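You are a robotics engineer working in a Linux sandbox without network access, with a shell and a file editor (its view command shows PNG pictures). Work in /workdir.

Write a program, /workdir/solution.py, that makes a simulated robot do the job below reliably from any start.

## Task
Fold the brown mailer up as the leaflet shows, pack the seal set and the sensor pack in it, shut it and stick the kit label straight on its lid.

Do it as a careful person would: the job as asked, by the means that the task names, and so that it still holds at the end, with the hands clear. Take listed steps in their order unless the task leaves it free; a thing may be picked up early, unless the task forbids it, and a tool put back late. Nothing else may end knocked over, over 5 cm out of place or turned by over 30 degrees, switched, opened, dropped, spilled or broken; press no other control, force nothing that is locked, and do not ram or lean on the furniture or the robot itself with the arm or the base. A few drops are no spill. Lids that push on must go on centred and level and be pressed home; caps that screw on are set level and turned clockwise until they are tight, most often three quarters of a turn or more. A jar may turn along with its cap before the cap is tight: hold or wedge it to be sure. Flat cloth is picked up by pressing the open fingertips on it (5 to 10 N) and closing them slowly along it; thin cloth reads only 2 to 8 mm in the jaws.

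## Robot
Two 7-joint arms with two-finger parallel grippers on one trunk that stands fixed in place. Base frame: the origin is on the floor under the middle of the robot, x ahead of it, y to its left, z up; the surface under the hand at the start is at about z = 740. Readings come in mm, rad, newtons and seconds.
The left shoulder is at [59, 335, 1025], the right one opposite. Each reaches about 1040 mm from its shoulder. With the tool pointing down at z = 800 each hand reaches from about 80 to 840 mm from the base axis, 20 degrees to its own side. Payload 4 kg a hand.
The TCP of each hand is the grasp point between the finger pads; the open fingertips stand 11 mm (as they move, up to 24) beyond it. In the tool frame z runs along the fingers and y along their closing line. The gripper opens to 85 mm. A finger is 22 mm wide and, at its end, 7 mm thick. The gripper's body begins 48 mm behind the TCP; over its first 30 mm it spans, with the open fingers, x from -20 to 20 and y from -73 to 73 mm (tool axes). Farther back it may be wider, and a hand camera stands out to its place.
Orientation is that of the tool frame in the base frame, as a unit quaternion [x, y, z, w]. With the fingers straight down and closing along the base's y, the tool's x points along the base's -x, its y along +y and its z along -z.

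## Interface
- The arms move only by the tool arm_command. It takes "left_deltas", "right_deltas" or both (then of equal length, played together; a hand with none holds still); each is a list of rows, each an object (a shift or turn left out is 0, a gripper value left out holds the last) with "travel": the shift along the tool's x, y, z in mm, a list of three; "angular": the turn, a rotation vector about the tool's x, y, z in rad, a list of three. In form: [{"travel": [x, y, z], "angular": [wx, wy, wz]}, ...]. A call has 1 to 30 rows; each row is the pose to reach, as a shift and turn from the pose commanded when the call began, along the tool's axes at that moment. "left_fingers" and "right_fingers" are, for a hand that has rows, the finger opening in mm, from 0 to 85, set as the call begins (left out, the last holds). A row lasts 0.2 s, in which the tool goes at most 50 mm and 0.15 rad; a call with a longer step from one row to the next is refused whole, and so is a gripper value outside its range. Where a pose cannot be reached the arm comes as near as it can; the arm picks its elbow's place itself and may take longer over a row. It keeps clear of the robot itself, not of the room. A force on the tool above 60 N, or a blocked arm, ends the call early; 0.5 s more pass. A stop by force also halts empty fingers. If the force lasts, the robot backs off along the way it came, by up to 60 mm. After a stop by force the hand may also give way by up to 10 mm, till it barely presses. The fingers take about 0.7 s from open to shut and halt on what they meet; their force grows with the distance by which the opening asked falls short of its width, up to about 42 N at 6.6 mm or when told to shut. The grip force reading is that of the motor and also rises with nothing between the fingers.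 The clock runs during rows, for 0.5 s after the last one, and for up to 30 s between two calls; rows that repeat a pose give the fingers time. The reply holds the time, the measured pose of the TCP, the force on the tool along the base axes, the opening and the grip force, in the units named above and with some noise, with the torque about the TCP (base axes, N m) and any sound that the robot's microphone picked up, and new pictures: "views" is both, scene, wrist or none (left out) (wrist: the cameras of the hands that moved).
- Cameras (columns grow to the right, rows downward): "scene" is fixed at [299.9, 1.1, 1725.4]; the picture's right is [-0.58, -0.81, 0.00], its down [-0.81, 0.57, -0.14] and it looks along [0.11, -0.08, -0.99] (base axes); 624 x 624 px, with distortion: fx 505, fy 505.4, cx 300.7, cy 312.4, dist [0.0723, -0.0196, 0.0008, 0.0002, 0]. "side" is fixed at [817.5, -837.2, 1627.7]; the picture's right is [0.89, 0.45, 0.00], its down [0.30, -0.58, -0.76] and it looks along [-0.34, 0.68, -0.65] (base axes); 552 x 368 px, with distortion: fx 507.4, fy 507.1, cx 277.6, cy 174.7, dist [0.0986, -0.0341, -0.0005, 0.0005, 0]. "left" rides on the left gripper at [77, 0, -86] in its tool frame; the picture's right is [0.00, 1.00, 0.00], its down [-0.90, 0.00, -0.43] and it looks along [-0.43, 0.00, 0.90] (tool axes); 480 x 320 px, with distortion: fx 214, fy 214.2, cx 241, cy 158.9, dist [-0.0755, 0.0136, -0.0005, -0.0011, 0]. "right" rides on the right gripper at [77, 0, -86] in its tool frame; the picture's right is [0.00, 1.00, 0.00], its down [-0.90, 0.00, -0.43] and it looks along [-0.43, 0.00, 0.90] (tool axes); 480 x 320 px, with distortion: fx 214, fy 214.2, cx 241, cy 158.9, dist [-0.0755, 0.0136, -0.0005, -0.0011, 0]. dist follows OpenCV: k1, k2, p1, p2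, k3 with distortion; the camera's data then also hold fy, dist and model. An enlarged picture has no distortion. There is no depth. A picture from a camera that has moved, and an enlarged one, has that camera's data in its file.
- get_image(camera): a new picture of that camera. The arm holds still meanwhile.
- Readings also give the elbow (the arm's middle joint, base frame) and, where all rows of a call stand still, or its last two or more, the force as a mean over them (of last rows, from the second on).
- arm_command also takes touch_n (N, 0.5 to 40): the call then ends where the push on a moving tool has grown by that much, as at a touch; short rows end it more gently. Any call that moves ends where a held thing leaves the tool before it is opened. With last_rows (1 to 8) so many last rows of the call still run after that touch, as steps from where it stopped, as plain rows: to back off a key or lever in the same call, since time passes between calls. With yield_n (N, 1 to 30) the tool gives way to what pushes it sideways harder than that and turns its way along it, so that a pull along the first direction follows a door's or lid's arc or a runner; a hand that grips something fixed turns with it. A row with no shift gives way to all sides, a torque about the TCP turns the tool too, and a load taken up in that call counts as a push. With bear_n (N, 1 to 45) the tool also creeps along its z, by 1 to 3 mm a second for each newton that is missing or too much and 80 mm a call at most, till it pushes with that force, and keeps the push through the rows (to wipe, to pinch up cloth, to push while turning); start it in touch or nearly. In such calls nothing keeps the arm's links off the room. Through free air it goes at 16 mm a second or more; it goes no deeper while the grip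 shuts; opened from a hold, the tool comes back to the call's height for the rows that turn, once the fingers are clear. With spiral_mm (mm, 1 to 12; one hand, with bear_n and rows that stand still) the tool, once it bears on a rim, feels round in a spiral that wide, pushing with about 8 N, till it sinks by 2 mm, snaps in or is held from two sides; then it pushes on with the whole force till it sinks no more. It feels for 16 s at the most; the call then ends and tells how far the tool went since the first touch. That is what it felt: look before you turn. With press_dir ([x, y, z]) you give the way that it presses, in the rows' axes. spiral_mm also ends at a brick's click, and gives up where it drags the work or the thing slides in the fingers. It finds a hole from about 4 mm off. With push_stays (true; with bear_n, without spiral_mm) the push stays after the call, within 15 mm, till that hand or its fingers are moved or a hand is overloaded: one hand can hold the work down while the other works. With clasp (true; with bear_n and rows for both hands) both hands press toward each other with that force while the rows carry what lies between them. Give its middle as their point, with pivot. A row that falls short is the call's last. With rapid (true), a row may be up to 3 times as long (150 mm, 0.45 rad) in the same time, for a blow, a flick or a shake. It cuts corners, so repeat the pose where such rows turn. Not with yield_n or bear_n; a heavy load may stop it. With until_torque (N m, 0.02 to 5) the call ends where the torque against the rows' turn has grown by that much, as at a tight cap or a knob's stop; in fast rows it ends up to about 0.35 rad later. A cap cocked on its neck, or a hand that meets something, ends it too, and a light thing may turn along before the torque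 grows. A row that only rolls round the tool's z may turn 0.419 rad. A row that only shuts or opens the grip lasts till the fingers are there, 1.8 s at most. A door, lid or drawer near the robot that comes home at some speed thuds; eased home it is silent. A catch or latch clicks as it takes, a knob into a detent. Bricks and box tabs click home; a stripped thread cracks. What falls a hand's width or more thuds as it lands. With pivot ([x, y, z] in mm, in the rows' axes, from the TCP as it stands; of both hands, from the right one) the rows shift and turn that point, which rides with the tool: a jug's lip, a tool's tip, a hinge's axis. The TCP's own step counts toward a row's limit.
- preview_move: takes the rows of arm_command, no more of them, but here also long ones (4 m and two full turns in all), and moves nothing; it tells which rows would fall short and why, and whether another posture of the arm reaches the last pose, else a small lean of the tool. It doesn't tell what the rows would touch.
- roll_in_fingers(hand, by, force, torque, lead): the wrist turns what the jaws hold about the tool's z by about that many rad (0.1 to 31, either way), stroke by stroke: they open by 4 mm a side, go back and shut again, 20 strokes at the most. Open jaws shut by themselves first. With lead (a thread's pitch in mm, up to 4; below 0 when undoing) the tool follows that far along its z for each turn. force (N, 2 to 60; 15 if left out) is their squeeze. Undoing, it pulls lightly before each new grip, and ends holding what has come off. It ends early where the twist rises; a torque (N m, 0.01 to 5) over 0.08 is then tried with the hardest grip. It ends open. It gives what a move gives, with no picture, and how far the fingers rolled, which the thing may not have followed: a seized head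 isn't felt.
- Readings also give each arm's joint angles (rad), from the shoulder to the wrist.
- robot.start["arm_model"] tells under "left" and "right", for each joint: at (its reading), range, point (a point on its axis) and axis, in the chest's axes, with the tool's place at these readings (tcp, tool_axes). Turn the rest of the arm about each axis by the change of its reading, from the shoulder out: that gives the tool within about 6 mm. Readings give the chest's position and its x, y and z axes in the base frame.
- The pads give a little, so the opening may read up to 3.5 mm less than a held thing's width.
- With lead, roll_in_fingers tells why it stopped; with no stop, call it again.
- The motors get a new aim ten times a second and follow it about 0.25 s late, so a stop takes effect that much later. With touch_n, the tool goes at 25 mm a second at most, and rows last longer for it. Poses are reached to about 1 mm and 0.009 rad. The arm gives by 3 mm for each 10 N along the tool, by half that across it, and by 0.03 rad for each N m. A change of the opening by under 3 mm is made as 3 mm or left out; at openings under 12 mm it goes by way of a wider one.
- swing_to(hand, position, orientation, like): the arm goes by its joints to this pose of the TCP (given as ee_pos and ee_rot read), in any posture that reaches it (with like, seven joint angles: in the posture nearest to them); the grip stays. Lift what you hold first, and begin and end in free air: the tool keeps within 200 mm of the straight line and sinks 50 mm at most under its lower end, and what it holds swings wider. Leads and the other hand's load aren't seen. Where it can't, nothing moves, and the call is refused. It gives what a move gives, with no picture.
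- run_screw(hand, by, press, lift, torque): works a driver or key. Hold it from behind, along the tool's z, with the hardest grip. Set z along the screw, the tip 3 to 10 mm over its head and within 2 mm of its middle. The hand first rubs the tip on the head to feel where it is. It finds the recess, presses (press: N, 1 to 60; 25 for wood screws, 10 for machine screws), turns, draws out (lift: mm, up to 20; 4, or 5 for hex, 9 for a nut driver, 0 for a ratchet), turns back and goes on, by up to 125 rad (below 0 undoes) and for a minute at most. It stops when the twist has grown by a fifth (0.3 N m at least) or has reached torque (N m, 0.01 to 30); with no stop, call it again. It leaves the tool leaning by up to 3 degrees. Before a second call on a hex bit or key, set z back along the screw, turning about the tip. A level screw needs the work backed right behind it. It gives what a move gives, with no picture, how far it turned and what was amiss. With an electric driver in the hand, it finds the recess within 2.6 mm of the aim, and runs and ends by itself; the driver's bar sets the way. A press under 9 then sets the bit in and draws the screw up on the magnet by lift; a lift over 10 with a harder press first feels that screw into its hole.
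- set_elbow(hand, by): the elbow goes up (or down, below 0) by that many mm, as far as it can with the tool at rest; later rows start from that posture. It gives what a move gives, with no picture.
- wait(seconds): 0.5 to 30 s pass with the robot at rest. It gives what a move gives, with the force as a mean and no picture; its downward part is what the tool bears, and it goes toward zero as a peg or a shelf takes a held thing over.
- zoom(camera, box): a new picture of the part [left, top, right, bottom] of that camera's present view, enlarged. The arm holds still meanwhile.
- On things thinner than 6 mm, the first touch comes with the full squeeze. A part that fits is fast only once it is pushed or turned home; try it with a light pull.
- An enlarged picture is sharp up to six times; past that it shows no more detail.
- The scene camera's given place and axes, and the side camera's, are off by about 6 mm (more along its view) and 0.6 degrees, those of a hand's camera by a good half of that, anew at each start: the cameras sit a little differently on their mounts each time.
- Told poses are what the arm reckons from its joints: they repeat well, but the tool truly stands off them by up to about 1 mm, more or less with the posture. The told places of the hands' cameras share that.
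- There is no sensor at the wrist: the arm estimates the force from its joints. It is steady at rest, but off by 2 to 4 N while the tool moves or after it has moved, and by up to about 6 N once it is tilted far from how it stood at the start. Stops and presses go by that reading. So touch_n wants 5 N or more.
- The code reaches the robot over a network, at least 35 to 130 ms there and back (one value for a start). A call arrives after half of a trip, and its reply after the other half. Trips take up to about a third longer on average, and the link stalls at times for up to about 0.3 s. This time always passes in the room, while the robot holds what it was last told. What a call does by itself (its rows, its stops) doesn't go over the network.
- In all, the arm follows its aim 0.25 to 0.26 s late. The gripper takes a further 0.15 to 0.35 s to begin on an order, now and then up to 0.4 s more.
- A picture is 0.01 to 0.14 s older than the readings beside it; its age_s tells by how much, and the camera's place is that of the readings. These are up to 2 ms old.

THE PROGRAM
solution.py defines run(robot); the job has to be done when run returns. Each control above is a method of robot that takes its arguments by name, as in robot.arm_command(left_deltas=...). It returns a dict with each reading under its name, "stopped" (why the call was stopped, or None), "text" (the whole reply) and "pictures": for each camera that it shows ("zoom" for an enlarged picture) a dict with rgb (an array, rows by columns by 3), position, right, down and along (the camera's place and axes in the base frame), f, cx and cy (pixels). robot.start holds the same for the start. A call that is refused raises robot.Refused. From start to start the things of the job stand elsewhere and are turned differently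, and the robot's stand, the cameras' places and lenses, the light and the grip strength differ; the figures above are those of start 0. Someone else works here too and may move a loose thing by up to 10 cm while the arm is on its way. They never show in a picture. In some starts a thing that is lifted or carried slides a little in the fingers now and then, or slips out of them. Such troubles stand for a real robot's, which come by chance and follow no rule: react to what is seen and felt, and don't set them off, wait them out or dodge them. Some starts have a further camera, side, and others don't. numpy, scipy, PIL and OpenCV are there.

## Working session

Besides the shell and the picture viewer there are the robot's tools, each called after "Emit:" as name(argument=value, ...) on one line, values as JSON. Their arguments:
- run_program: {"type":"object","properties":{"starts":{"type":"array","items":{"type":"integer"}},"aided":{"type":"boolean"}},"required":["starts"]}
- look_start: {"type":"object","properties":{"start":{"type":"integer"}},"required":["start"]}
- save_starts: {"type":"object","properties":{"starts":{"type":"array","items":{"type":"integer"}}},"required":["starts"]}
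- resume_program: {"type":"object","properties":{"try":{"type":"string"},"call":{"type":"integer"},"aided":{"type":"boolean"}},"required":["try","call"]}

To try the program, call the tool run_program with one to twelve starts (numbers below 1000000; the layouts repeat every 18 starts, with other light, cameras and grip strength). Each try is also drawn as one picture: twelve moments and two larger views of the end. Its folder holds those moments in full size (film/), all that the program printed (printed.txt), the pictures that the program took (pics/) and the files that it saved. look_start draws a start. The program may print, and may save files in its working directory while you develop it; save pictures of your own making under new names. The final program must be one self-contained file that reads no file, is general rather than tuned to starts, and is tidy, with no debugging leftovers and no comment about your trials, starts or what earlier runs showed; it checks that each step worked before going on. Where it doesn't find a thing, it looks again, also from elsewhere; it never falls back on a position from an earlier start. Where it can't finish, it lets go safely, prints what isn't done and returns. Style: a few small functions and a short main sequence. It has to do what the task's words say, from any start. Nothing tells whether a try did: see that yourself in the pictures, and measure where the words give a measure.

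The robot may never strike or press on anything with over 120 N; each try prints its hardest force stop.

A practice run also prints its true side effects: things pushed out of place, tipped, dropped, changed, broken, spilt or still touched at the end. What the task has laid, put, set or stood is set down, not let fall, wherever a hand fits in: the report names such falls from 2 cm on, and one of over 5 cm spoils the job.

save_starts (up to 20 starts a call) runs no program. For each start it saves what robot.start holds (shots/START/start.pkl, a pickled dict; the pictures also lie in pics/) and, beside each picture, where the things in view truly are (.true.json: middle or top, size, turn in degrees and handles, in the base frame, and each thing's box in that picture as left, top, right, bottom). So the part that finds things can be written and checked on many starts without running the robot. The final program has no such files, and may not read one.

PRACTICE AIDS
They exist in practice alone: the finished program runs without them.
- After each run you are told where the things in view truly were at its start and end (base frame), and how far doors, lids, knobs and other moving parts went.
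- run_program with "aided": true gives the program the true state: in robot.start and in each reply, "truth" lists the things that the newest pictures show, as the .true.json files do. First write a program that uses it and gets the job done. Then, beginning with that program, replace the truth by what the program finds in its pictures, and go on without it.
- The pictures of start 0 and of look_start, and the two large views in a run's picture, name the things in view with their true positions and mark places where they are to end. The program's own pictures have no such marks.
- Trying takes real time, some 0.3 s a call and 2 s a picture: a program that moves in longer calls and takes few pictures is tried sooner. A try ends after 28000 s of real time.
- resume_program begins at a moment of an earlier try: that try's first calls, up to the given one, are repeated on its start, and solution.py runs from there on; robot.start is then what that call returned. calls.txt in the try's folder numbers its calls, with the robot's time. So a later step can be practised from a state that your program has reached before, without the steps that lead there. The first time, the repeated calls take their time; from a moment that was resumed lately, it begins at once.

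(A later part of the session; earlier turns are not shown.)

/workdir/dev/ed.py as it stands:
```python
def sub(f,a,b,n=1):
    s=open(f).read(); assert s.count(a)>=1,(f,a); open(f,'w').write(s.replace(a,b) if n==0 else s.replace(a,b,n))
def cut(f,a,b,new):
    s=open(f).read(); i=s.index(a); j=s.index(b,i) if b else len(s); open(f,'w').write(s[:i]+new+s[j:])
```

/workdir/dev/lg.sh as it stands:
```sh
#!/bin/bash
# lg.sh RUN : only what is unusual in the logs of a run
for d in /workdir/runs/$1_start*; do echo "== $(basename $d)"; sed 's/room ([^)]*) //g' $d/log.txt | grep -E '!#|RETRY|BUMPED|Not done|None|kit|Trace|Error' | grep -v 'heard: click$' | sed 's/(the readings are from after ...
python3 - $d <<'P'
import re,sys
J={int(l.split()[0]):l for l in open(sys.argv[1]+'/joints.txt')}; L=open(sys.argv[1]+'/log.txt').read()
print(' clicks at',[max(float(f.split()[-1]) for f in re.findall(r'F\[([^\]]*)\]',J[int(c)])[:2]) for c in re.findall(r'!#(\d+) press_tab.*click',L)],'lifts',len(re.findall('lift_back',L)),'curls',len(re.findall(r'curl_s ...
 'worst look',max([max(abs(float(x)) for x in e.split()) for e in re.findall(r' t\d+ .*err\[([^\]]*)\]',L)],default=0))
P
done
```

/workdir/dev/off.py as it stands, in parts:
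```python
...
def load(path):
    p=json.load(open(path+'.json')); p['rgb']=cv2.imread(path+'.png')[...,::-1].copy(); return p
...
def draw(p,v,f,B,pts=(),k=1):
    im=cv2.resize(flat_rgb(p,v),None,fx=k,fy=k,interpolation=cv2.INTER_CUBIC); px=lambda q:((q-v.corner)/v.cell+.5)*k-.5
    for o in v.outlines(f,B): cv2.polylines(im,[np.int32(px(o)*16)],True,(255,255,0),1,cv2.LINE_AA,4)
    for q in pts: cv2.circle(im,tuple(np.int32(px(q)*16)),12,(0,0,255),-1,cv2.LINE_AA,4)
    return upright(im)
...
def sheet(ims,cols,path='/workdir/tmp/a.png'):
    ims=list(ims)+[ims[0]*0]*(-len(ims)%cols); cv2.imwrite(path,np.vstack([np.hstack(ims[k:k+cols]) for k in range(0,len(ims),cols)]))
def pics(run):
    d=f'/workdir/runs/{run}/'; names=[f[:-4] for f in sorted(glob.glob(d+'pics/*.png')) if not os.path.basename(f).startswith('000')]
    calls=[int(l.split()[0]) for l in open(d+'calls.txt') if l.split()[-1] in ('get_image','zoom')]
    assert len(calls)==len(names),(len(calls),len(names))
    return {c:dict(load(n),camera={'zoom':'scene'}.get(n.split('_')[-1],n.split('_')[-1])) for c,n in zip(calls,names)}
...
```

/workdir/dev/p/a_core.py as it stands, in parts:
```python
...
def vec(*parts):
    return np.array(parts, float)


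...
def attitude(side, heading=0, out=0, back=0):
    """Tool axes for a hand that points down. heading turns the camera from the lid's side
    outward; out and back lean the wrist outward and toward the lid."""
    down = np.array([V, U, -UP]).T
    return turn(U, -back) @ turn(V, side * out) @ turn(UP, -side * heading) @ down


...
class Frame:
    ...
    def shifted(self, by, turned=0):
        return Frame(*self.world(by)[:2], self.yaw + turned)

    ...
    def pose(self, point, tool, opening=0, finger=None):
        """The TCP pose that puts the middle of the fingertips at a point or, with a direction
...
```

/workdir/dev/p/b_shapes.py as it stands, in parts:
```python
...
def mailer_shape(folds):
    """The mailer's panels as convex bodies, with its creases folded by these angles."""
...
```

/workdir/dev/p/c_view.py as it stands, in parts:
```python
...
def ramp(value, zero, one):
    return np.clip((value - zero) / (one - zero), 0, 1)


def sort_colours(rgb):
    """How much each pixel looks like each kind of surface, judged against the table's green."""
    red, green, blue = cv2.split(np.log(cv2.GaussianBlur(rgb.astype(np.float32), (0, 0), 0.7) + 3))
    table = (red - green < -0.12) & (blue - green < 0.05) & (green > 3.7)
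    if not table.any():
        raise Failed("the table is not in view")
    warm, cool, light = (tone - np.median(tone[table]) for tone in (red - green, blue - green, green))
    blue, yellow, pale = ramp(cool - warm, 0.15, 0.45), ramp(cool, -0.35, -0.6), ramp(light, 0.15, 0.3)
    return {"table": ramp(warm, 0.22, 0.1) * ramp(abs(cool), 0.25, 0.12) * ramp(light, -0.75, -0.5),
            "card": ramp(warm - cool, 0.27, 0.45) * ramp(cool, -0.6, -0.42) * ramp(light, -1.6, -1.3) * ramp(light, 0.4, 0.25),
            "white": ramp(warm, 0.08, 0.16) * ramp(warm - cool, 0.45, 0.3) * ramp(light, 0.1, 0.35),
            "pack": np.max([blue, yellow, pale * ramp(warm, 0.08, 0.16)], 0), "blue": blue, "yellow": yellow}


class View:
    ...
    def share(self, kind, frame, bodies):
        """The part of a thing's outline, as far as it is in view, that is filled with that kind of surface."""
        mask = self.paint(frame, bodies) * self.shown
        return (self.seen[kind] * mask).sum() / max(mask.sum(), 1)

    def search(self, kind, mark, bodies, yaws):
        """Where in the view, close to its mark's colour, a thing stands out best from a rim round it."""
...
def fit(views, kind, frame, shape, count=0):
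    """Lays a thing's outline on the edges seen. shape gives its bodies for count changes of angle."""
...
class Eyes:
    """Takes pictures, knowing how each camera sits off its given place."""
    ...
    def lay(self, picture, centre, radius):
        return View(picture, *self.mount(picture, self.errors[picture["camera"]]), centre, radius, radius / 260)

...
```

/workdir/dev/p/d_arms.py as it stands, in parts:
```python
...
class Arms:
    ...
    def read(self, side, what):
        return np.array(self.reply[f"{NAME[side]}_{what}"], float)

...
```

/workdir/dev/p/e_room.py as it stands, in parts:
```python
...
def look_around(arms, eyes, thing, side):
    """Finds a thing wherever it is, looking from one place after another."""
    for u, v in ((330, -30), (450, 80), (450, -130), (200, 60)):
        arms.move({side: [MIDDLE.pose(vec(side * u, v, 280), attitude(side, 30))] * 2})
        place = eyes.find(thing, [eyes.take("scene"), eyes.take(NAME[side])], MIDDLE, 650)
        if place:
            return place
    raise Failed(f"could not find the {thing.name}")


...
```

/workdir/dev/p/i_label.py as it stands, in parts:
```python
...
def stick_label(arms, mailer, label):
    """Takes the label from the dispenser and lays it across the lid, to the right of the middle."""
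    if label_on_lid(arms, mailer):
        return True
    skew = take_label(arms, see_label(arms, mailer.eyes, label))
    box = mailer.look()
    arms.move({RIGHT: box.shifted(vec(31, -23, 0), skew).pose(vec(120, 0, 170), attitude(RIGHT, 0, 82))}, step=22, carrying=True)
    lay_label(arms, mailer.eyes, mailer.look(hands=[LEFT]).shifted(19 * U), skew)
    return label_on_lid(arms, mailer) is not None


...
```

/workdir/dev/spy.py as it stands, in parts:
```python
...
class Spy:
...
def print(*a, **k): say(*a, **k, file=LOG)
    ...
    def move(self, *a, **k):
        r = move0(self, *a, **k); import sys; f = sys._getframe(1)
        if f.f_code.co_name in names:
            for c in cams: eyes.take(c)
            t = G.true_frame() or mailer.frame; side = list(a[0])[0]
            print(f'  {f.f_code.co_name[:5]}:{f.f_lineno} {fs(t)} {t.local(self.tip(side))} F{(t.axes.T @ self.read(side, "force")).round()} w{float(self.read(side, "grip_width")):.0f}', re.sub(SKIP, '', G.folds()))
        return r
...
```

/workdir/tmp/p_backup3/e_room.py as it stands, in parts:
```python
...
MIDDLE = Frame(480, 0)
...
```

View /workdir/tmp/a.png

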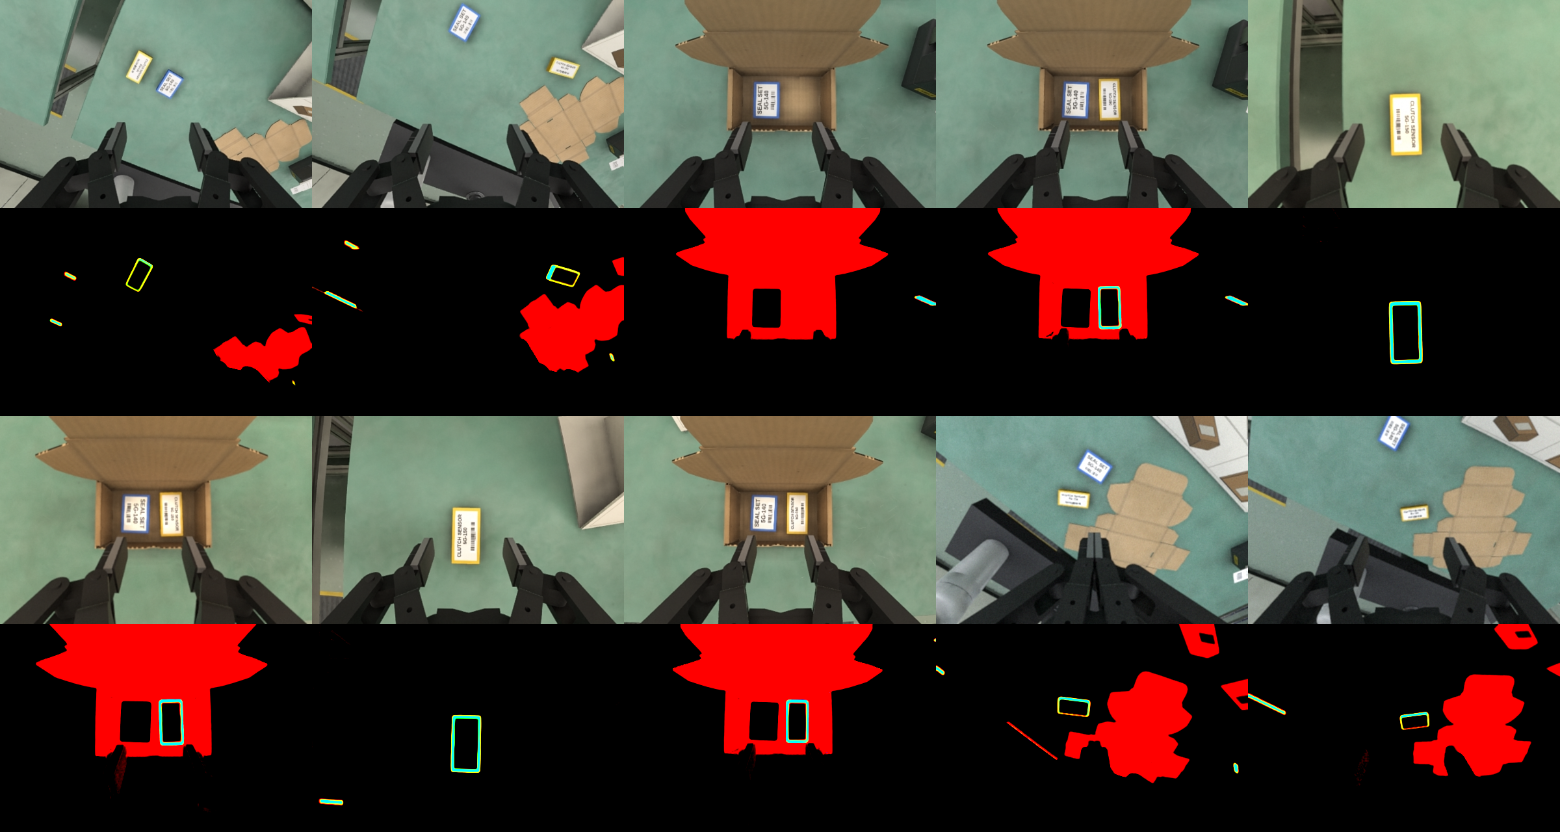

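```bash
cd /workdir/dev; cat > fsum.py <<'P'
import pickle,numpy as np
res=pickle.load(open('/workdir/tmp/fstat.pkl','rb'))
for name,(fill,spill) in (('seal set',(.45,.35)),('sensor pack',(.45,.35)),('kit label',(.7,.04))):
    R=[r for r in res if r[3]==name]; ok=[r for r in R if r[6]['fill']>fill and r[6]['mark']>.03 and r[6]['own']<spill and r[6]['table']+r[6]['card']>.5 and r[6]['outline']>.3]
    good=[r for r in ok if r[4]<20 and r[5]<15]; bad=[r for r in ok if not(r[4]<20 and r[5]<15)]
    cal=[r for r in good if not isinstance(r[0],int)]
    print(name,len(R),'accepted',len(ok),'good',len(good),'median err',np.median([r[4] for r in cal]).round(1),np.median([r[5] for r in cal]).round(1),'p95',np.percentile([r[4] for r in cal],95).round(1),np.percentile([r[5] for r in cal],95).round(1),'bad',[(r[0],r[1],round(r[4]),round(r[5]),round(r[6]['outline'],2)) for r in bad])
P
time python3 fstat.py | tail -n +2; python3 fsum.py
python3 - <<'P'
exec(open('ed.py').read())
sub('p/c_view.py','''    blue, yellow, pale = ramp(cool - warm, 0.15, 0.45), ramp(cool, -0.35, -0.6), ramp(light, 0.15, 0.3)
''','''    blue, pale = ramp(cool - warm, 0.15, 0.45), ramp(light, 0.15, 0.3)
    yellow = ramp(cool, -0.15, -0.3) * ramp(warm + cool, 0.1, -0.02) * ramp(light, -1.2, -0.8)
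''')
sub('p/c_view.py','ramp(warm - cool, 0.27, 0.45) * ramp(cool, -0.6, -0.42) * ramp','ramp(warm - cool, 0.27, 0.45) * (1 - yellow) * ramp')
P
python3 fstat.py | tail -n +2; python3 fsum.py
```

```text
seal set 288 accepted 198 good 196 median err 2.0 0.5 p95 3.9 1.8 bad [(11, 'scene', 21, 2, 1.0), (31, 'right', 10, 89, 0.5)]
sensor pack 288 accepted 195 good 192 median err 2.0 1.0 p95 4.3 3.7 bad [('066_start23', 16, 9, 15, 0.58), (7, 'scene', 25, 1, 0.81), (16, 'right', 31, 58, 0.42)]
kit label 288 accepted 107 good 106 median err 1.9 0.5 p95 3.3 1.2 bad [(34, 'right', 217, 14, 0.36)]
seal set 288 accepted 198 good 196 median err 2.0 0.5 p95 3.9 1.8 bad [(11, 'scene', 21, 1, 0.86), (31, 'right', 10, 89, 0.5)]
sensor pack 288 accepted 204 good 202 median err 2.2 0.5 p95 4.1 2.3 bad [(7, 'scene', 23, 1, 0.89), (16, 'right', 39, 65, 0.56)]
kit label 288 accepted 107 good 106 median err 1.9 0.5 p95 3.3 1.2 bad [(34, 'right', 217, 14, 0.36)]
real	1m13.560s
user	2m8.640s
sys	0m16.720s
```

```bash
cd /workdir/runs; sed -n '/^5[5-9] /p;/^6[0-9] /p;/^7[0-4] /p' 072_start27/joints.txt | cut -c1-200; grep -h "LIMIT\|passed its limit" 0[67]*/log.txt | cut -c1-120 | sort | uniq | head -30
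```

```text
58 drag:612 l [473. -11. 794.] 0.38 0.81 -0.41 1.61 0.30 0.69 -0.96 F[ 1.  1. -0.] w0 | r [ 488. -192.  795.] 0.11 0.67 -0.15 1.85 -0.08 0.60 -0.08 F[ 1. -1.  0.] w0 |
60 drag:615 l [440. 149. 767.] 0.04 0.73 -0.43 2.00 0.36 0.43 -0.70 F[ 0. -1.  3.] w5 | r [441. -31. 766.] 0.55 0.75 -0.06 1.80 -0.15 0.52 -0.45 F[ 1. -1.  2.] w0 |
61 let_go:510 l [441. 149. 768.] 0.04 0.72 -0.43 2.00 0.36 0.43 -0.70 F[1. 0. 3.] w31 | r [442. -31. 766.] 0.55 0.75 -0.06 1.80 -0.15 0.52 -0.45 F[ 1. -2.  1.] w0 |
62 let_go:510 l [440. 149. 768.] 0.04 0.72 -0.43 2.00 0.36 0.43 -0.70 F[1. 0. 3.] w31 | r [442. -31. 767.] 0.55 0.74 -0.06 1.80 -0.15 0.52 -0.45 F[-0.  1.  3.] w25 |
63 let_go:511 l [439. 150. 896.] -0.09 0.48 -0.60 1.88 0.19 0.79 -0.59 F[-0.  1. -1.] w30 | r [441. -31. 897.] 0.56 0.52 -0.04 1.69 -0.13 0.86 -0.50 F[ 1. -0.  0.] w25 |
64 relax:480 l [ 449.  291. 1053.] -0.54 0.26 -0.66 1.61 0.01 1.30 -0.12 F[ 0. -0. -1.] w0 | r [ 449. -291. 1054.] 0.05 0.20 0.08 1.62 -0.16 1.33 0.08 F[ 1. -1.  3.] w0 |
65 relax:483 l [ 450.  290. 1054.] 0.08 0.21 -0.02 1.60 0.00 1.34 -0.10 F[ 0.  1. -1.] w0 | r [ 449. -290. 1055.] 0.06 0.20 0.08 1.62 -0.16 1.33 0.07 F[ 0. -1.  2.] w0 |
66 relax:483 l [ 450.  290. 1054.] 0.08 0.21 -0.02 1.60 0.00 1.34 -0.10 F[ 0.  1. -1.] w0 | r [ 450. -290. 1054.] 0.08 0.21 -0.02 1.60 0.00 1.33 -0.10 F[-0. -0.  0.] w0 |
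69 drag:612 l [448. 135. 794.] 0.28 0.63 -0.12 1.94 -0.12 0.52 -0.30 F[ 1.  1. -1.] w0 | r [452. -48. 795.] 0.45 0.70 -0.14 1.78 -0.06 0.59 -0.49 F[ 1. -0.  0.] w0 |
71 drag:615 l [426. 205. 770.] 0.09 0.65 -0.17 2.08 -0.08 0.39 -0.13 F[ 1.  0. -1.] w0 | r [422.  23. 770.] 0.65 0.76 -0.09 1.75 -0.09 0.54 -0.66 F[ 1. -1.  1.] w0 |
72 drag:617 l [427. 206. 890.] 0.08 0.38 -0.18 1.97 -0.09 0.77 -0.16 F[ 1.  0. -1.] w0 | r [423.  23. 890.] 0.65 0.56 -0.08 1.65 -0.08 0.84 -0.69 F[ 0. -0.  0.] w0 |
73 relax:480 l [440. 361. 963.] -0.28 0.29 -0.11 1.82 -0.12 1.07 0.26 F[ 0.  1. -0.] w0 | r [ 440. -176.  963.] 0.23 0.30 -0.06 1.80 -0.14 1.00 -0.24 F[ 1. -0.  0.] w0 |
74 relax:483 l [440. 361. 962.] -0.44 0.34 -0.13 1.80 -0.32 1.13 0.48 F[ 1. -0. -1.] w0 | r [ 440. -175.  962.] 0.24 0.30 -0.06 1.80 -0.14 1.00 -0.24 F[ 1. -1.  1.] w0 |
   !#480 lay_label:1119 stopped in row 4 (left hand): the force on the tool passed its limit at 60 N (the readings are f
   !#60 drag:615 stopped in row 24 (left hand): the force on the tool passed its limit at 60 N (the readings are from af
   !#67 lift_edge:717 stopped in row 4 (left hand): the force on the tool passed its limit at 60 N (the readings are fro
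room (540,508,-90)    !#46 drag:614 stopped in row 23 (left hand): the force on the tool passed its limit at 60 N (the r
```

```bash
cd /workdir/dev; python3 - <<'P'
exec(open('ed.py').read())
sub('p/e_room.py','''    for u, v in ((330, -30), (450, 80), (450, -130), (200, 60)):
        arms.move({side: [MIDDLE.pose(vec(side * u, v, 280), attitude(side, 30))] * 2})
''','''    for u, v, heading, back in ((330, 20, 0, -20), (450, 80, 30, 0), (330, -30, 30, 0), (450, -130, 30, 0), (200, 60, 30, 0)):
        arms.move({side: [MIDDLE.pose(vec(side * u, v, 280), attitude(side, heading, 0, back))] * 2})
''')
sub('p/i_label.py','.shifted(19 * U), skew)','.shifted(19 * U, -1.5), skew)')
P
./mk.sh p/*.py spy.py t1.py
```

```text
(no output)
```

Emit:
run_program(starts=[30,31,32,33,34], aided=true)

```text
start 30: the program ran to its end; ended at 922 s after 472 calls; force stops 0; side effects: none; picture: runs/073_start30/film.png
truly, at the start (base frame, mm): brown mailer middle [366.0, -30.0, 741.0], turned -100.0 degrees; seal set middle [544.0, 317.0, 748.0], turned 38.0 degrees; brown mailer inside top [370.0, -31.0, 743.0], turned -100.0 degrees; sensor pack middle [576.0, 160.0, 748.0], turned 102.0 degrees; kit label middle [505.0, -324.0, 815.0], turned -120.0 degrees; brown mailer right lid wing middle [506.0, -153.0, 741.0], turned to 0.0 degrees (shut 90.0, open 0.0); brown mailer right back ear middle [425.0, -149.0, 741.0], turned to 0.0 degrees (shut 90.0, open 0.0); brown mailer lid middle [522.0, -57.0, 741.0], turned to -0.0 degrees (shut 90.0, open 0.0); brown mailer tuck flap middle [596.0, -70.0, 741.0], turned to -0.0 degrees (shut 90.0, open 0.0); brown mailer back wall middle [445.0, -43.0, 741.0], turned to -0.0 degrees (shut 90.0,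 open 0.0); brown mailer left inner wall middle [397.0, 147.0, 741.0], turned to -0.0 degrees (shut 90.0, open 0.0); label dispenser middle [579.0, -367.0, 797.0], turned -120.0 degrees; brown mailer left wall top middle [391.0, 117.0, 741.0], turned to -0.0 degrees (shut 90.0, open 0.0); brown mailer right outer wall middle [346.0, -145.0, 741.0], turned to -0.0 degrees (shut 90.0, open 0.0); brown mailer right wall top middle [341.0, -177.0, 741.0], turned to -0.0 degrees (shut 90.0, open 0.0); brown mailer left back ear middle [462.0, 63.0, 741.0], turned to 0.0 degrees (shut 90.0, open 0.0)
truly, at the end (base frame, mm): brown mailer middle [419.0, 93.0, 741.0], turned -87.0 degrees; seal set middle [418.0, 128.0, 751.0], turned 0.0 degrees; brown mailer inside top [423.0, 93.0, 743.0], turned -87.0 degrees; sensor pack middle [419.0, 59.0, 751.0], turned 4.0 degrees; kit label middle [420.0, 71.0, 798.0], turned -88.0 degrees; brown mailer right wall top middle [423.0, 8.0, 799.0], turned to 76.3 degrees (shut 90.0, open 0.0); brown mailer left wall top middle [414.0, 178.0, 799.0], turned to 81.1 degrees (shut 90.0, open 0.0); brown mailer right outer wall middle [423.0, 4.0, 770.0], turned to 89.7 degrees (shut 90.0, open 0.0); brown mailer left outer wall middle [414.0, 181.0, 770.0], turned to 89.6 degrees (shut 90.0, open 0.0); brown mailer right inner wall middle [423.0, 11.0, 772.0], turned to 102.7 degrees (shut 90.0, open 0.0); brown mailer left inner wall middle [414.0, 174.0, 772.0], turned to 98.1 degrees (shut 90.0, open 0.0); brown mailer right front ear middle [394.0, 6.0, 769.0], turned to 89.5 degrees (shut 90.0, open 0.0); brown mailer right back ear middle [452.0, 9.0, 768.0], turned to 89.5 degrees (shut 90.0, open 0.0); brown mailer left front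 ear middle [385.0, 176.0, 769.0], turned to 89.4 degrees (shut 90.0, open 0.0); brown mailer left back ear middle [443.0, 179.0, 768.0], turned to 89.5 degrees (shut 90.0, open 0.0); brown mailer right lid wing middle [423.0, 20.0, 776.0], turned to 103.0 degrees (shut 90.0, open 0.0)
truly, parts that move: brown mailer right lid wing turns from 90 (shut) to 0 (open) degrees: 0 at the start, 0 to 172 on the way, 103 at the end; brown mailer right back ear turns from 90 (shut) to 0 (open) degrees: 0 at the start, -44.8 to 168.6 on the way, 89.5 at the end; brown mailer lid turns from 90 (shut) to 0 (open) degrees: -0 at the start, -4.6 to 91.5 on the way, 91.5 at the end; brown mailer tuck flap turns from 90 (shut) to 0 (open) degrees: -0 at the start, -0 to 116 on the way, 88 at the end; brown mailer back wall turns from 90 (shut) to 0 (open) degrees: -0 at the start, -1.4 to 155.3 on the way, 91.2 at the end; brown mailer left inner wall turns from 90 (shut) to 0 (open) degrees: -0 at the start, -0 to 108.4 on the way, 98.1 at the end; brown mailer left wall top turns from 90 (shut) to 0 (open) degrees: -0 at the start, -0.5 to 98.6 on the way, 81.1 at the end; brown mailer right outer wall turns from 90 (shut) to 0 (open) degrees: -0 at the start, -1.3 to 90.5 on the way, 89.7 at the end
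 #472 see_on_lid:1139 kit  (420,70,-87) err[-0.  -0.7  0.6]

start 31: the program ran to its end; ended at 917 s after 492 calls; force stops 0; side effects: none; picture: runs/073_start31/film.png
truly, at the start (base frame, mm): brown mailer middle [456.0, 98.0, 741.0], turned -106.0 degrees; seal set middle [349.0, 331.0, 748.0], turned -130.0 degrees; brown mailer inside top [460.0, 96.0, 743.0], turned -106.0 degrees; sensor pack middle [536.0, 360.0, 748.0], turned 51.0 degrees; kit label middle [416.0, -305.0, 815.0], turned -76.0 degrees; brown mailer left inner wall middle [505.0, 271.0, 741.0], turned to -0.0 degrees (shut 90.0, open 0.0); brown mailer left wall top middle [497.0, 241.0, 741.0], turned to -0.0 degrees (shut 90.0, open 0.0); brown mailer left front ear middle [410.0, 222.0, 741.0], turned to -0.0 degrees (shut 90.0, open 0.0); brown mailer left outer wall middle [488.0, 210.0, 741.0], turned to -0.0 degrees (shut 90.0, open 0.0); brown mailer right wall top middle [416.0, -46.0, 741.0], turned to -0.0 degrees (shut 90.0, open 0.0); brown mailer right inner wall middle [407.0, -76.0, 741.0], turned to -0.0 degrees (shut 90.0, open 0.0); brown mailer right outer wall middle [424.0, -15.0, 741.0], turned to -0.0 degrees (shut 90.0, open 0.0); brown mailer right back ear middle [502.0, -27.0, 741.0], turned to 0.0 degrees (shut 90.0, open 0.0); brown mailer left back ear middle [561.0, 179.0, 741.0], turned to 0.0 degrees (shut 90.0, open 0.0); brown mailer right lid wing middle [582.0, -40.0, 741.0], turned to 0.0 degrees (shut 90.0, open 0.0); brown mailer right front ear middle [351.0, 16.0, 741.0], turned to -0.0 degrees (shut 90.0, open 0.0)
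truly, at the end (base frame, mm): brown mailer middle [421.0, 92.0, 741.0], turned -88.0 degrees; seal set middle [419.0, 129.0, 751.0], turned 179.0 degrees; brown mailer inside top [425.0, 93.0, 743.0], turned -88.0 degrees; sensor pack middle [424.0, 60.0, 751.0], turned 3.0 degrees; kit label middle [422.0, 71.0, 798.0], turned -88.0 degrees; label dispenser middle [499.0, -284.0, 797.0], turned -76.0 degrees; brown mailer right wall top middle [424.0, 7.0, 799.0], turned to 78.3 degrees (shut 90.0, open 0.0); brown mailer left wall top middle [417.0, 178.0, 799.0], turned to 81.2 degrees (shut 90.0, open 0.0); brown mailer right outer wall middle [424.0, 4.0, 770.0], turned to 89.6 degrees (shut 90.0, open 0.0); brown mailer left outer wall middle [417.0, 181.0, 770.0], turned to 89.6 degrees (shut 90.0, open 0.0); brown mailer right inner wall middle [424.0, 11.0, 772.0], turned to 100.9 degrees (shut 90.0, open 0.0); brown mailer right front ear middle [395.0, 6.0, 769.0], turned to 89.5 degrees (shut 90.0, open 0.0); brown mailer right back ear middle [452.0, 9.0, 768.0], turned to 89.5 degrees (shut 90.0, open 0.0); brown mailer left inner wall middle [417.0, 174.0, 772.0], turned to 98.0 degrees (shut 90.0, open 0.0); brown mailer left front ear middle [388.0, 176.0, 769.0], turned to 89.4 degrees (shut 90.0, open 0.0); brown mailer left back ear middle [446.0, 179.0, 768.0], turned to 89.5 degrees (shut 90.0, open 0.0)
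truly, parts that move: brown mailer left inner wall turns from 90 (shut) to 0 (open) degrees: -0 at the start, -0 to 99.6 on the way, 98 at the end; brown mailer left wall top turns from 90 (shut) to 0 (open) degrees: -0 at the start, -0.4 to 98.7 on the way, 81.2 at the end; brown mailer left front ear turns from 90 (shut) to 0 (open) degrees: -0 at the start, -59.3 to 163 on the way, 89.4 at the end; brown mailer left outer wall turns from 90 (shut) to 0 (open) degrees: -0 at the start, -3.6 to 89.8 on the way, 89.6 at the end; brown mailer right wall top turns from 90 (shut) to 0 (open) degrees: -0 at the start, -2.4 to 81.1 on the way, 78.3 at the end; brown mailer right inner wall turns from 90 (shut) to 0 (open) degrees: -0 at the start, -0 to 132.1 on the way, 100.9 at the end; brown mailer right outer wall turns from 90 (shut) to 0 (open) degrees: -0 at the start, -1.3 to 90.5 on the way, 89.6 at the end; brown mailer right back ear turns from 90 (shut) to 0 (open) degrees: 0 at the start, -40.3 to 172 on the way, 89.5 at the end
 #492 see_on_lid:1139 kit  (422,72,-88) err[0.4 0.6 0.2]

start 32: the program ran to its end; ended at 844 s after 444 calls; force stops 0; side effects: none; picture: runs/073_start32/film.png
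truly, at the start (base frame, mm): brown mailer middle [376.0, 1.0, 741.0], turned -119.0 degrees; seal set middle [381.0, 303.0, 748.0], turned -138.0 degrees; brown mailer inside top [379.0, -1.0, 743.0], turned -119.0 degrees; sensor pack middle [609.0, 104.0, 748.0], turned -146.0 degrees; kit label middle [499.0, -378.0, 815.0], turned -72.0 degrees; label dispenser middle [580.0, -353.0, 797.0], turned -72.0 degrees; brown mailer right lid wing middle [468.0, -161.0, 741.0], turned to 0.0 degrees (shut 90.0, open 0.0); brown mailer left inner wall middle [463.0, 159.0, 741.0], turned to -0.0 degrees (shut 90.0, open 0.0); brown mailer right back ear middle [393.0, -131.0, 741.0], turned to 0.0 degrees (shut 90.0, open 0.0); brown mailer left wall top middle [448.0, 131.0, 741.0], turned to -0.0 degrees (shut 90.0, open 0.0); brown mailer tuck flap middle [580.0, -111.0, 741.0], turned to -0.0 degrees (shut 90.0, open 0.0); brown mailer lid middle [515.0, -75.0, 741.0], turned to -0.0 degrees (shut 90.0, open 0.0); brown mailer left outer wall middle [432.0, 104.0, 741.0], turned to -0.0 degrees (shut 90.0, open 0.0); brown mailer back wall middle [446.0, -38.0, 741.0], turned to -0.0 degrees (shut 90.0, open 0.0); brown mailer left back ear middle [497.0, 57.0, 741.0], turned to 0.0 degrees (shut 90.0, open 0.0); brown mailer right wall top middle [304.0, -129.0, 741.0], turned to -0.0 degrees (shut 90.0, open 0.0)
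truly, at the end (base frame, mm): brown mailer middle [418.0, 91.0, 741.0], turned -87.0 degrees; brown mailer inside top [422.0, 92.0, 743.0], turned -87.0 degrees; sensor pack middle [421.0, 59.0, 751.0], turned -176.0 degrees; kit label middle [423.0, 71.0, 798.0], turned -85.0 degrees; brown mailer right wall top middle [423.0, 6.0, 798.0], turned to 91.3 degrees (shut 90.0, open 0.0); brown mailer left wall top middle [413.0, 177.0, 799.0], turned to 82.8 degrees (shut 90.0, open 0.0); brown mailer right outer wall middle [423.0, 3.0, 770.0], turned to 89.5 degrees (shut 90.0, open 0.0); brown mailer left outer wall middle [413.0, 180.0, 770.0], turned to 89.5 degrees (shut 90.0, open 0.0); brown mailer right inner wall middle [422.0, 10.0, 771.0], turned to 88.0 degrees (shut 90.0, open 0.0); brown mailer left inner wall middle [414.0, 173.0, 772.0], turned to 96.4 degrees (shut 90.0, open 0.0); brown mailer right front ear middle [393.0, 5.0, 769.0], turned to 89.4 degrees (shut 90.0, open 0.0); brown mailer right back ear middle [451.0, 8.0, 768.0], turned to 89.4 degrees (shut 90.0, open 0.0); brown mailer left front ear middle [384.0, 175.0, 769.0], turned to 89.4 degrees (shut 90.0, open 0.0); brown mailer left back ear middle [442.0, 178.0, 768.0], turned to 89.5 degrees (shut 90.0, open 0.0); brown mailer right lid wing middle [423.0, 19.0, 776.0], turned to 103.0 degrees (shut 90.0, open 0.0); brown mailer left lid wing middle [415.0, 164.0, 776.0], turned to 103.1 degrees (shut 90.0, open 0.0)
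truly, parts that move: brown mailer right lid wing turns from 90 (shut) to 0 (open) degrees: 0 at the start, 0 to 172 on the way, 103 at the end; brown mailer left inner wall turns from 90 (shut) to 0 (open) degrees: -0 at the start, -0 to 98.6 on the way, 96.4 at the end; brown mailer right back ear turns from 90 (shut) to 0 (open) degrees: 0 at the start, -41.2 to 168.8 on the way, 89.4 at the end; brown mailer left wall top turns from 90 (shut) to 0 (open) degrees: -0 at the start, -0.4 to 98.4 on the way, 82.8 at the end; brown mailer tuck flap turns from 90 (shut) to 0 (open) degrees: -0 at the start, -0 to 116 on the way, 88 at the end; brown mailer lid turns from 90 (shut) to 0 (open) degrees: -0 at the start, -3.1 to 91.5 on the way, 91.5 at the end; brown mailer left outer wall turns from 90 (shut) to 0 (open) degrees: -0 at the start, -3.6 to 90.4 on the way, 89.5 at the end; brown mailer back wall turns from 90 (shut) to 0 (open) degrees: -0 at the start, -1.3 to 154.5 on the way, 91.1 at the end
 #444 see_on_lid:1139 kit  (422,70,-85) err[-0.9 -0.9  0.1]

start 33: the program ran to its end; ended at 863 s after 451 calls; force stops 0; side effects: none; picture: runs/073_start33/film.png
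truly, at the start (base frame, mm): brown mailer middle [472.0, -23.0, 741.0], turned -107.0 degrees; seal set middle [433.0, 320.0, 748.0], turned -65.0 degrees; brown mailer inside top [476.0, -24.0, 743.0], turned -107.0 degrees; sensor pack middle [667.0, 178.0, 748.0], turned 58.0 degrees; kit label middle [580.0, -322.0, 815.0], turned -102.0 degrees; brown mailer left inner wall middle [524.0, 150.0, 741.0], turned to -0.0 degrees (shut 90.0, open 0.0); brown mailer right back ear middle [517.0, -148.0, 741.0], turned to 0.0 degrees (shut 90.0, open 0.0); brown mailer left wall top middle [515.0, 120.0, 741.0], turned to -0.0 degrees (shut 90.0, open 0.0); brown mailer right lid wing middle [597.0, -161.0, 741.0], turned to 0.0 degrees (shut 90.0, open 0.0); brown mailer left outer wall middle [506.0, 90.0, 741.0], turned to -0.0 degrees (shut 90.0, open 0.0); brown mailer right outer wall middle [439.0, -135.0, 741.0], turned to -0.0 degrees (shut 90.0, open 0.0); brown mailer right wall top middle [430.0, -165.0, 741.0], turned to -0.0 degrees (shut 90.0, open 0.0); brown mailer left front ear middle [428.0, 103.0, 741.0], turned to -0.0 degrees (shut 90.0, open 0.0); brown mailer right inner wall middle [421.0, -195.0, 741.0], turned to -0.0 degrees (shut 90.0, open 0.0); brown mailer back wall middle [549.0, -45.0, 741.0], turned to -0.0 degrees (shut 90.0, open 0.0); brown mailer lid middle [624.0, -68.0, 741.0], turned to -0.0 degrees (shut 90.0, open 0.0)
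truly, at the end (base frame, mm): brown mailer middle [418.0, 89.0, 741.0], turned -87.0 degrees; seal set middle [418.0, 125.0, 751.0], turned -179.0 degrees; brown mailer inside top [422.0, 90.0, 743.0], turned -87.0 degrees; sensor pack middle [422.0, 56.0, 751.0], turned 4.0 degrees; kit label middle [421.0, 71.0, 798.0], turned -86.0 degrees; brown mailer left wall top middle [413.0, 175.0, 799.0], turned to 79.4 degrees (shut 90.0, open 0.0); brown mailer right wall top middle [423.0, 4.0, 799.0], turned to 79.5 degrees (shut 90.0, open 0.0); brown mailer left outer wall middle [413.0, 178.0, 770.0], turned to 89.6 degrees (shut 90.0, open 0.0); brown mailer right outer wall middle [423.0, 1.0, 770.0], turned to 89.6 degrees (shut 90.0, open 0.0); brown mailer left inner wall middle [413.0, 171.0, 772.0], turned to 99.8 degrees (shut 90.0, open 0.0); brown mailer right inner wall middle [423.0, 8.0, 772.0], turned to 99.7 degrees (shut 90.0, open 0.0); brown mailer left front ear middle [384.0, 173.0, 769.0], turned to 89.4 degrees (shut 90.0, open 0.0); brown mailer right front ear middle [394.0, 3.0, 769.0], turned to 89.4 degrees (shut 90.0, open 0.0); brown mailer left back ear middle [442.0, 176.0, 768.0], turned to 89.5 degrees (shut 90.0, open 0.0); brown mailer right back ear middle [452.0, 6.0, 768.0], turned to 89.5 degrees (shut 90.0, open 0.0); brown mailer left lid wing middle [415.0, 162.0, 776.0], turned to 103.1 degrees (shut 90.0, open 0.0)
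truly, parts that move: brown mailer left inner wall turns from 90 (shut) to 0 (open) degrees: -0 at the start, -0 to 139.6 on the way, 99.8 at the end; brown mailer right back ear turns from 90 (shut) to 0 (open) degrees: 0 at the start, -45.1 to 170.1 on the way, 89.5 at the end; brown mailer left wall top turns from 90 (shut) to 0 (open) degrees: -0 at the start, -0.4 to 81.9 on the way, 79.4 at the end; brown mailer right lid wing turns from 90 (shut) to 0 (open) degrees: 0 at the start, 0 to 172 on the way, 103 at the end; brown mailer left outer wall turns from 90 (shut) to 0 (open) degrees: -0 at the start, -3.5 to 90.6 on the way, 89.6 at the end; brown mailer right outer wall turns from 90 (shut) to 0 (open) degrees: -0 at the start, -1.4 to 90.5 on the way, 89.6 at the end; brown mailer right wall top turns from 90 (shut) to 0 (open) degrees: -0 at the start, -2.3 to 83.4 on the way, 79.5 at the end; brown mailer left front ear turns from 90 (shut) to 0 (open) degrees: -0 at the start, -51.1 to 169.1 on the way, 89.4 at the end
 #451 see_on_lid:1139 kit  (421,69,-86) err[-0.4 -1.6  0.2]

start 34: the program ran to its end; ended at 870 s after 481 calls; force stops 0; side effects: none; picture: runs/073_start34/film.png
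truly, at the start (base frame, mm): brown mailer middle [490.0, 165.0, 741.0], turned -102.0 degrees; seal set middle [579.0, 488.0, 748.0], turned -169.0 degrees; brown mailer inside top [494.0, 164.0, 743.0], turned -102.0 degrees; sensor pack middle [739.0, 391.0, 748.0], turned -7.0 degrees; kit label middle [566.0, -307.0, 815.0], turned -87.0 degrees; brown mailer left inner wall middle [527.0, 341.0, 741.0], turned to -0.0 degrees (shut 90.0, open 0.0); brown mailer left wall top middle [521.0, 311.0, 741.0], turned to -0.0 degrees (shut 90.0, open 0.0); brown mailer left front ear middle [435.0, 286.0, 741.0], turned to -0.0 degrees (shut 90.0, open 0.0); brown mailer right inner wall middle [453.0, -11.0, 741.0], turned to -0.0 degrees (shut 90.0, open 0.0); brown mailer left outer wall middle [514.0, 279.0, 741.0], turned to -0.0 degrees (shut 90.0, open 0.0); brown mailer right wall top middle [459.0, 19.0, 741.0], turned to -0.0 degrees (shut 90.0, open 0.0); brown mailer right front ear middle [391.0, 76.0, 741.0], turned to -0.0 degrees (shut 90.0, open 0.0); brown mailer right outer wall middle [466.0, 51.0, 741.0], turned to -0.0 degrees (shut 90.0, open 0.0); brown mailer left back ear middle [589.0, 254.0, 741.0], turned to 0.0 degrees (shut 90.0, open 0.0); brown mailer right back ear middle [544.0, 44.0, 741.0], turned to 0.0 degrees (shut 90.0, open 0.0); brown mailer front wall middle [412.0, 181.0, 741.0], turned to 0.0 degrees (shut 90.0, open 0.0)
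truly, at the end (base frame, mm): brown mailer middle [420.0, 92.0, 741.0], turned -87.0 degrees; seal set middle [418.0, 129.0, 751.0], turned 180.0 degrees; brown mailer inside top [424.0, 92.0, 743.0], turned -87.0 degrees; sensor pack middle [425.0, 60.0, 751.0], turned 3.0 degrees; kit label middle [422.0, 71.0, 798.0], turned -87.0 degrees; brown mailer right wall top middle [423.0, 7.0, 799.0], turned to 82.2 degrees (shut 90.0, open 0.0); brown mailer left wall top middle [416.0, 177.0, 799.0], turned to 78.2 degrees (shut 90.0, open 0.0); brown mailer right outer wall middle [424.0, 4.0, 770.0], turned to 89.6 degrees (shut 90.0, open 0.0); brown mailer left outer wall middle [416.0, 181.0, 770.0], turned to 89.6 degrees (shut 90.0, open 0.0); brown mailer left inner wall middle [416.0, 173.0, 772.0], turned to 100.9 degrees (shut 90.0, open 0.0); brown mailer right inner wall middle [423.0, 11.0, 772.0], turned to 97.0 degrees (shut 90.0, open 0.0); brown mailer right front ear middle [394.0, 6.0, 769.0], turned to 89.4 degrees (shut 90.0, open 0.0); brown mailer left front ear middle [387.0, 176.0, 769.0], turned to 89.5 degrees (shut 90.0, open 0.0); brown mailer right back ear middle [452.0, 8.0, 768.0], turned to 89.5 degrees (shut 90.0, open 0.0); brown mailer left back ear middle [444.0, 178.0, 768.0], turned to 89.5 degrees (shut 90.0, open 0.0); brown mailer right lid wing middle [424.0, 20.0, 776.0], turned to 103.0 degrees (shut 90.0, open 0.0)
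truly, parts that move: brown mailer left inner wall turns from 90 (shut) to 0 (open) degrees: -0 at the start, -0 to 137.9 on the way, 100.9 at the end; brown mailer left wall top turns from 90 (shut) to 0 (open) degrees: -0 at the start, -0.4 to 81 on the way, 78.2 at the end; brown mailer left front ear turns from 90 (shut) to 0 (open) degrees: -0 at the start, -50.9 to 165.2 on the way, 89.5 at the end; brown mailer right inner wall turns from 90 (shut) to 0 (open) degrees: -0 at the start, -0 to 130.2 on the way, 97 at the end; brown mailer left outer wall turns from 90 (shut) to 0 (open) degrees: -0 at the start, -3.6 to 90.6 on the way, 89.6 at the end; brown mailer right wall top turns from 90 (shut) to 0 (open) degrees: -0 at the start, -2.1 to 85.5 on the way, 82.2 at the end; brown mailer right front ear turns from 90 (shut) to 0 (open) degrees: -0 at the start, -50.9 to 170.8 on the way, 89.4 at the end; brown mailer right outer wall turns from 90 (shut) to 0 (open) degrees: -0 at the start, -1.2 to 90.5 on the way, 89.6 at the end
 #481 see_on_lid:1139 kit  (421,71,-87) err[-0.8 -0.2  0.1]
```

```bash
cd /workdir/dev; ./lg.sh 073 | grep -v "see_on_lid\|see_label"
```

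```text
== 073_start30
 #20 make_room:684 kit  (503,-324,-120) err[-1.8 -0.  -0.5]
   RETRY #32 set the seal set aside
   RETRY #45 set the sensor pack aside
   RETRY #57 set the sensor pack aside
 clicks at [32.0, 3.0] lifts 2 curls 2 worst look 1.1
== 073_start31
 #20 make_room:684 kit  (417,-300,-76) err[0.6 4.7 0.1]
   RETRY #32 set the seal set aside
   RETRY #47 set the sensor pack aside
   !#220 press_tab:912 the right forearm leant on something, up to 5 N
   !#221 press_tab:912 the right forearm leant on something, up to 5 N
   RETRY #379 fold the lid's flaps
 clicks at [31.0, 4.0] lifts 2 curls 2 worst look 2.2
== 073_start32
 #20 make_room:684 kit  (497,-378,-73) err[-1.9  0.4 -0.8]
   RETRY #32 set the seal set aside
   RETRY #47 set the sensor pack aside
   !#230 press_tab:912 heard: click | stopped in row 3 (right hand): left
 clicks at [6.0, 8.0] lifts 2 curls 2 worst look 0.7
== 073_start33
 #20 make_room:684 kit  (578,-320,-101) err[-1.6  2.5  0.7]
   RETRY #32 set the seal set aside
   RETRY #47 set the sensor pack aside
 clicks at [48.0, 26.0] lifts 2 curls 2 worst look 2.7
== 073_start34
 #50 make_room:684 kit  (565,-308,-87) err[-1.  -1.1  0. ]
   RETRY #62 set the seal set aside
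   RETRY #77 set the sensor pack aside
 clicks at [52.0, 40.0] lifts 2 curls 2 worst look 1.0
```

```bash
cd /workdir/runs; sed -n '/^21[5-9] /p;/^22[0-4] /p' 073_start31/joints.txt | cut -c1-200; echo; grep -E "#3[6-9]|#4[01]" 073_start31/log.txt | cut -c1-220;  sed -n '/^37[0-9] /p;/^38[0-9] /p' 073_start31/joints.txt | sed -E 's/( -?[0-9]\.[0-9]{2}){7}//g' | cut -c1-110; echo; grep -E "#3[6-9]|#4[01]" 072_start29/log.txt | cut -c1-220; head -5 073_start34/log.txt | cut -c1-300; cd ../dev;  python3 - <<'P'
exec(open('off.py').read())
P=pics('073_start34'); e=Eyes(None); blank=mailer_shape({}); ims=[]
for c,p in P.items():
    if c<50 and p['camera']=='scene':
        view=e.lay(p,MIDDLE.origin,650); box = fit([view], "card", view.search("card", "card", blank, range(0, 360, 5)), lambda _: blank)[0]
        print(c,round(box.x),round(box.y),round(box.yaw),round(view.share("card", box, blank),2), round(view.share("table", box, blank),2)); ims.append(cv2.resize(draw(p,view,box,blank),(390,390)))
sheet(ims[:8],4)
P
```

```text
215 lock_side:926 l [354. 159. 792.] 0.00 0.56 -0.28 2.33 -0.82 0.27 -1.01 F[ 2. -2.  7.] w3 | r [382.  40. 796.] 1.33 0.71 0.47 1.90 -0.14 0.43 -0.86 F[-0.  3.  4.] w26 |
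216 lock_side:931 l [357. 158. 791.] -0.01 0.57 -0.29 2.33 -0.84 0.25 -1.01 F[ 2. -3. -2.] w3 | r [405.  39. 791.] 1.51 0.80 0.53 2.03 1.04 0.23 -2.18 F[-2.  2.  1.] w23 |
217 lock_side:931 l [359. 158. 792.] -0.01 0.57 -0.30 2.33 -0.84 0.24 -1.01 F[ 5. -6. -1.] w3 | r [411.  38. 789.] 1.64 0.88 0.69 2.05 1.08 0.15 -2.29 F[-4.  4.  2.] w23 |
218 press_tab:908 l [358. 157. 792.] -0.01 0.57 -0.30 2.33 -0.84 0.24 -1.00 F[ 4. -6. -1.] w3 | r [413.  36. 782.] 1.64 0.90 0.69 2.06 1.21 0.14 -2.43 F[-0.  4.  4.] w22 |
219 press_tab:909 l [357. 158. 792.] -0.01 0.57 -0.30 2.33 -0.84 0.24 -1.00 F[ 3. -3. -1.] w3 | r [413.  33. 781.] 1.64 0.90 0.68 2.06 1.21 0.14 -2.42 F[ 0.  2. -0.] w12 |
220 press_tab:912 l [358. 159. 792.] -0.01 0.57 -0.30 2.33 -0.84 0.24 -1.01 F[ 3. -3. -1.] w3 | r [413.  33. 778.] 1.65 0.92 0.71 2.06 1.21 0.12 -2.44 F[-2.  0.  7.] w10 |
221 press_tab:912 l [357. 159. 792.] -0.01 0.57 -0.30 2.33 -0.84 0.24 -1.01 F[ 3. -3. -1.] w3 | r [414.  33. 774.] 1.63 0.93 0.68 2.06 1.36 0.14 -2.59 F[ 1. -1. 10.] w10 |
222 press_tab:912 l [357. 158. 792.] -0.00 0.56 -0.29 2.33 -0.84 0.24 -1.01 F[ 3. -4.  0.] w3 | r [414.  33. 772.] 1.61 0.91 0.64 2.06 1.40 0.16 -2.62 F[-2.  1. 24.] w10 |
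223 press_tab:912 l [357. 158. 792.] 0.00 0.56 -0.29 2.33 -0.84 0.24 -1.01 F[ 3. -5.  1.] w3 | r [414.  33. 772.] 1.60 0.91 0.64 2.06 1.40 0.16 -2.62 F[-2.  4. 31.] w10 |
224 press_tab:912 l [357. 158. 792.] 0.00 0.56 -0.29 2.33 -0.84 0.24 -1.01 F[ 3. -5.  0.] w3 | r [414.  33. 772.] 1.59 0.91 0.63 2.05 1.39 0.16 -2.61 F[-3.  3. 35.] w10 |

room (638,415,-90)  #38 look_around:555 sens (539,360,-36) err[3.4 0.2 2.7]
 #379 t706 fold_lid:1072 (376,68,-90) err[-0.7 -0.6 -0.3] left wing~59 right wing~115 tuck~-0 | lid=3 rfe=90 rbe=90 lT=81 rO=90 rT=79 rI=100 lW=60 rW=103
   RETRY #379 fold the lid's flaps
 #382 t712 grip_lid:1044 (376,68,-90) err[-0.1 -0.7 -0.2] lid~1 | lid=3 lfe=89 lbe=90 lO=90 lT=81 lI=98 rT=79 lW=60 rW=103
 #406 t765 fold_lid:1072 (424,93,-88) err[-0.3  0.1 -0.1] left wing~107 right wing~104 tuck~60 | tuck=56 rfe=90 rbe=90 lO=90 lT=81 rO=90 rT=78 rI=101 lW=104 rW=103
370 free_wing:1030 l [451. 274. 935.] F[-1. -4. -4.] w70 | r [494.   3. 987.] F[ 3.  2. -0.] w0 |
371 relax:481 l [435. 368. 963.] F[ 0. -6. -4.] w70 | r [ 435. -168.  962.] F[1. 3. 0.] w0 |
372 relax:484 l [435. 368. 964.] F[-0. -2. -2.] w70 | r [ 435. -168.  962.] F[0. 3. 0.] w0 |
373 relax:484 l [435. 368. 963.] F[-1. -2. -2.] w70 | r [ 435. -168.  963.] F[0. 0. 0.] w0 |
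380 grip_lid:1043 l [417. 244. 938.] F[-1. -5. -4.] w60 | r [ 435. -168.  963.] F[0. 1. 0.] w0 |
383 grip_lid:1047 l [422. 126. 888.] F[-0. -4. -4.] w60 | r [ 435. -168.  963.] F[1. 1. 0.] w0 |
384 grip_lid:1048 l [422. 130. 892.] F[-0. -4. -5.] w4 | r [ 435. -168.  963.] F[1. 1. 0.] w0 |
385 fold_lid:1060 l [478. 163. 892.] F[-2. -5.  2.] w4 | r [ 435. -168.  963.] F[1. 1. 0.] w0 |
386 fold_lid:1061 l [478. 163. 892.] F[-2. -5.  1.] w4 | r [474. -76. 937.] F[3. 2. 1.] w0 |
387 pinch_wing:1023 l [478. 163. 892.] F[-2. -5.  1.] w4 | r [535. -13. 872.] F[3. 2. 1.] w51 |
388 pinch_wing:1024 l [478. 163. 892.] F[-2. -5.  1.] w4 | r [481.  26. 867.] F[4. 2. 1.] w51 |
389 pinch_wing:1025 l [479. 163. 892.] F[-0. -6.  1.] w3 | r [479.  28. 869.] F[2. 4. 1.] w7 |

 #382 t722 fold_lid:1071 (426,91,-88) err[ 0.2  0.6 -0.4] left wing~-23 right wing~105 tuck~56 | tuck=56 rfe=89 lbe=90 rbe=89 lO=90 lT=81 rO=90 rT=91 rI=88 lW=104 rW=103
   RETRY #382 fold the lid's flaps
 #385 t727 grip_lid:1043 (426,91,-88) err[ 0.1  1.2 -0.1] lid~3 | B=90 lid=3 tuck=56 lfe=89 lbe=90 lO=90 lT=81 lI=98 rT=91 lW=104 rW=103
 #410 t778 fold_lid:1071 (428,83,-86) err[ 0.2 -0.1  0. ] left wing~106 right wing~105 tuck~59 | tuck=58 rfe=89 lbe=90 rbe=89 lO=90 lT=81 rO=90 rT=91 rI=89 lW=104 rW=103
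 #50 make_room:684 kit  (565,-308,-87) err[-1.  -1.1  0. ]
room (425,100,-90) room (405,100,-90) room (405,100,-90) room (405,100,-90) room (455,0,-90) room (435,100,-90) room (555,465,-90)    RETRY #62 set the seal set aside
room (540,562,-90)    RETRY #77 set the sensor pack aside
 #80 look_around:555 sens (539,559,-90) err[-1.9 -3.7  0.3]
 #110 t159 fold_front:755 (415,103,269) err[-0.  -0.2  0.1] front~80 | lfe=-35 rfe=-35
6 497 171 258 0.89 0.0
11 497 171 258 0.96 0.0
16 499 175 257 0.98 0.0
21 497 171 258 0.88 0.0
26 497 171 258 0.96 0.0
31 499 175 257 0.98 0.0
36 497 171 258 0.89 0.0
41 497 171 258 0.96 0.0
46 499 174 257 0.98 0.0
49 498 173 257 0.99 0.0
```

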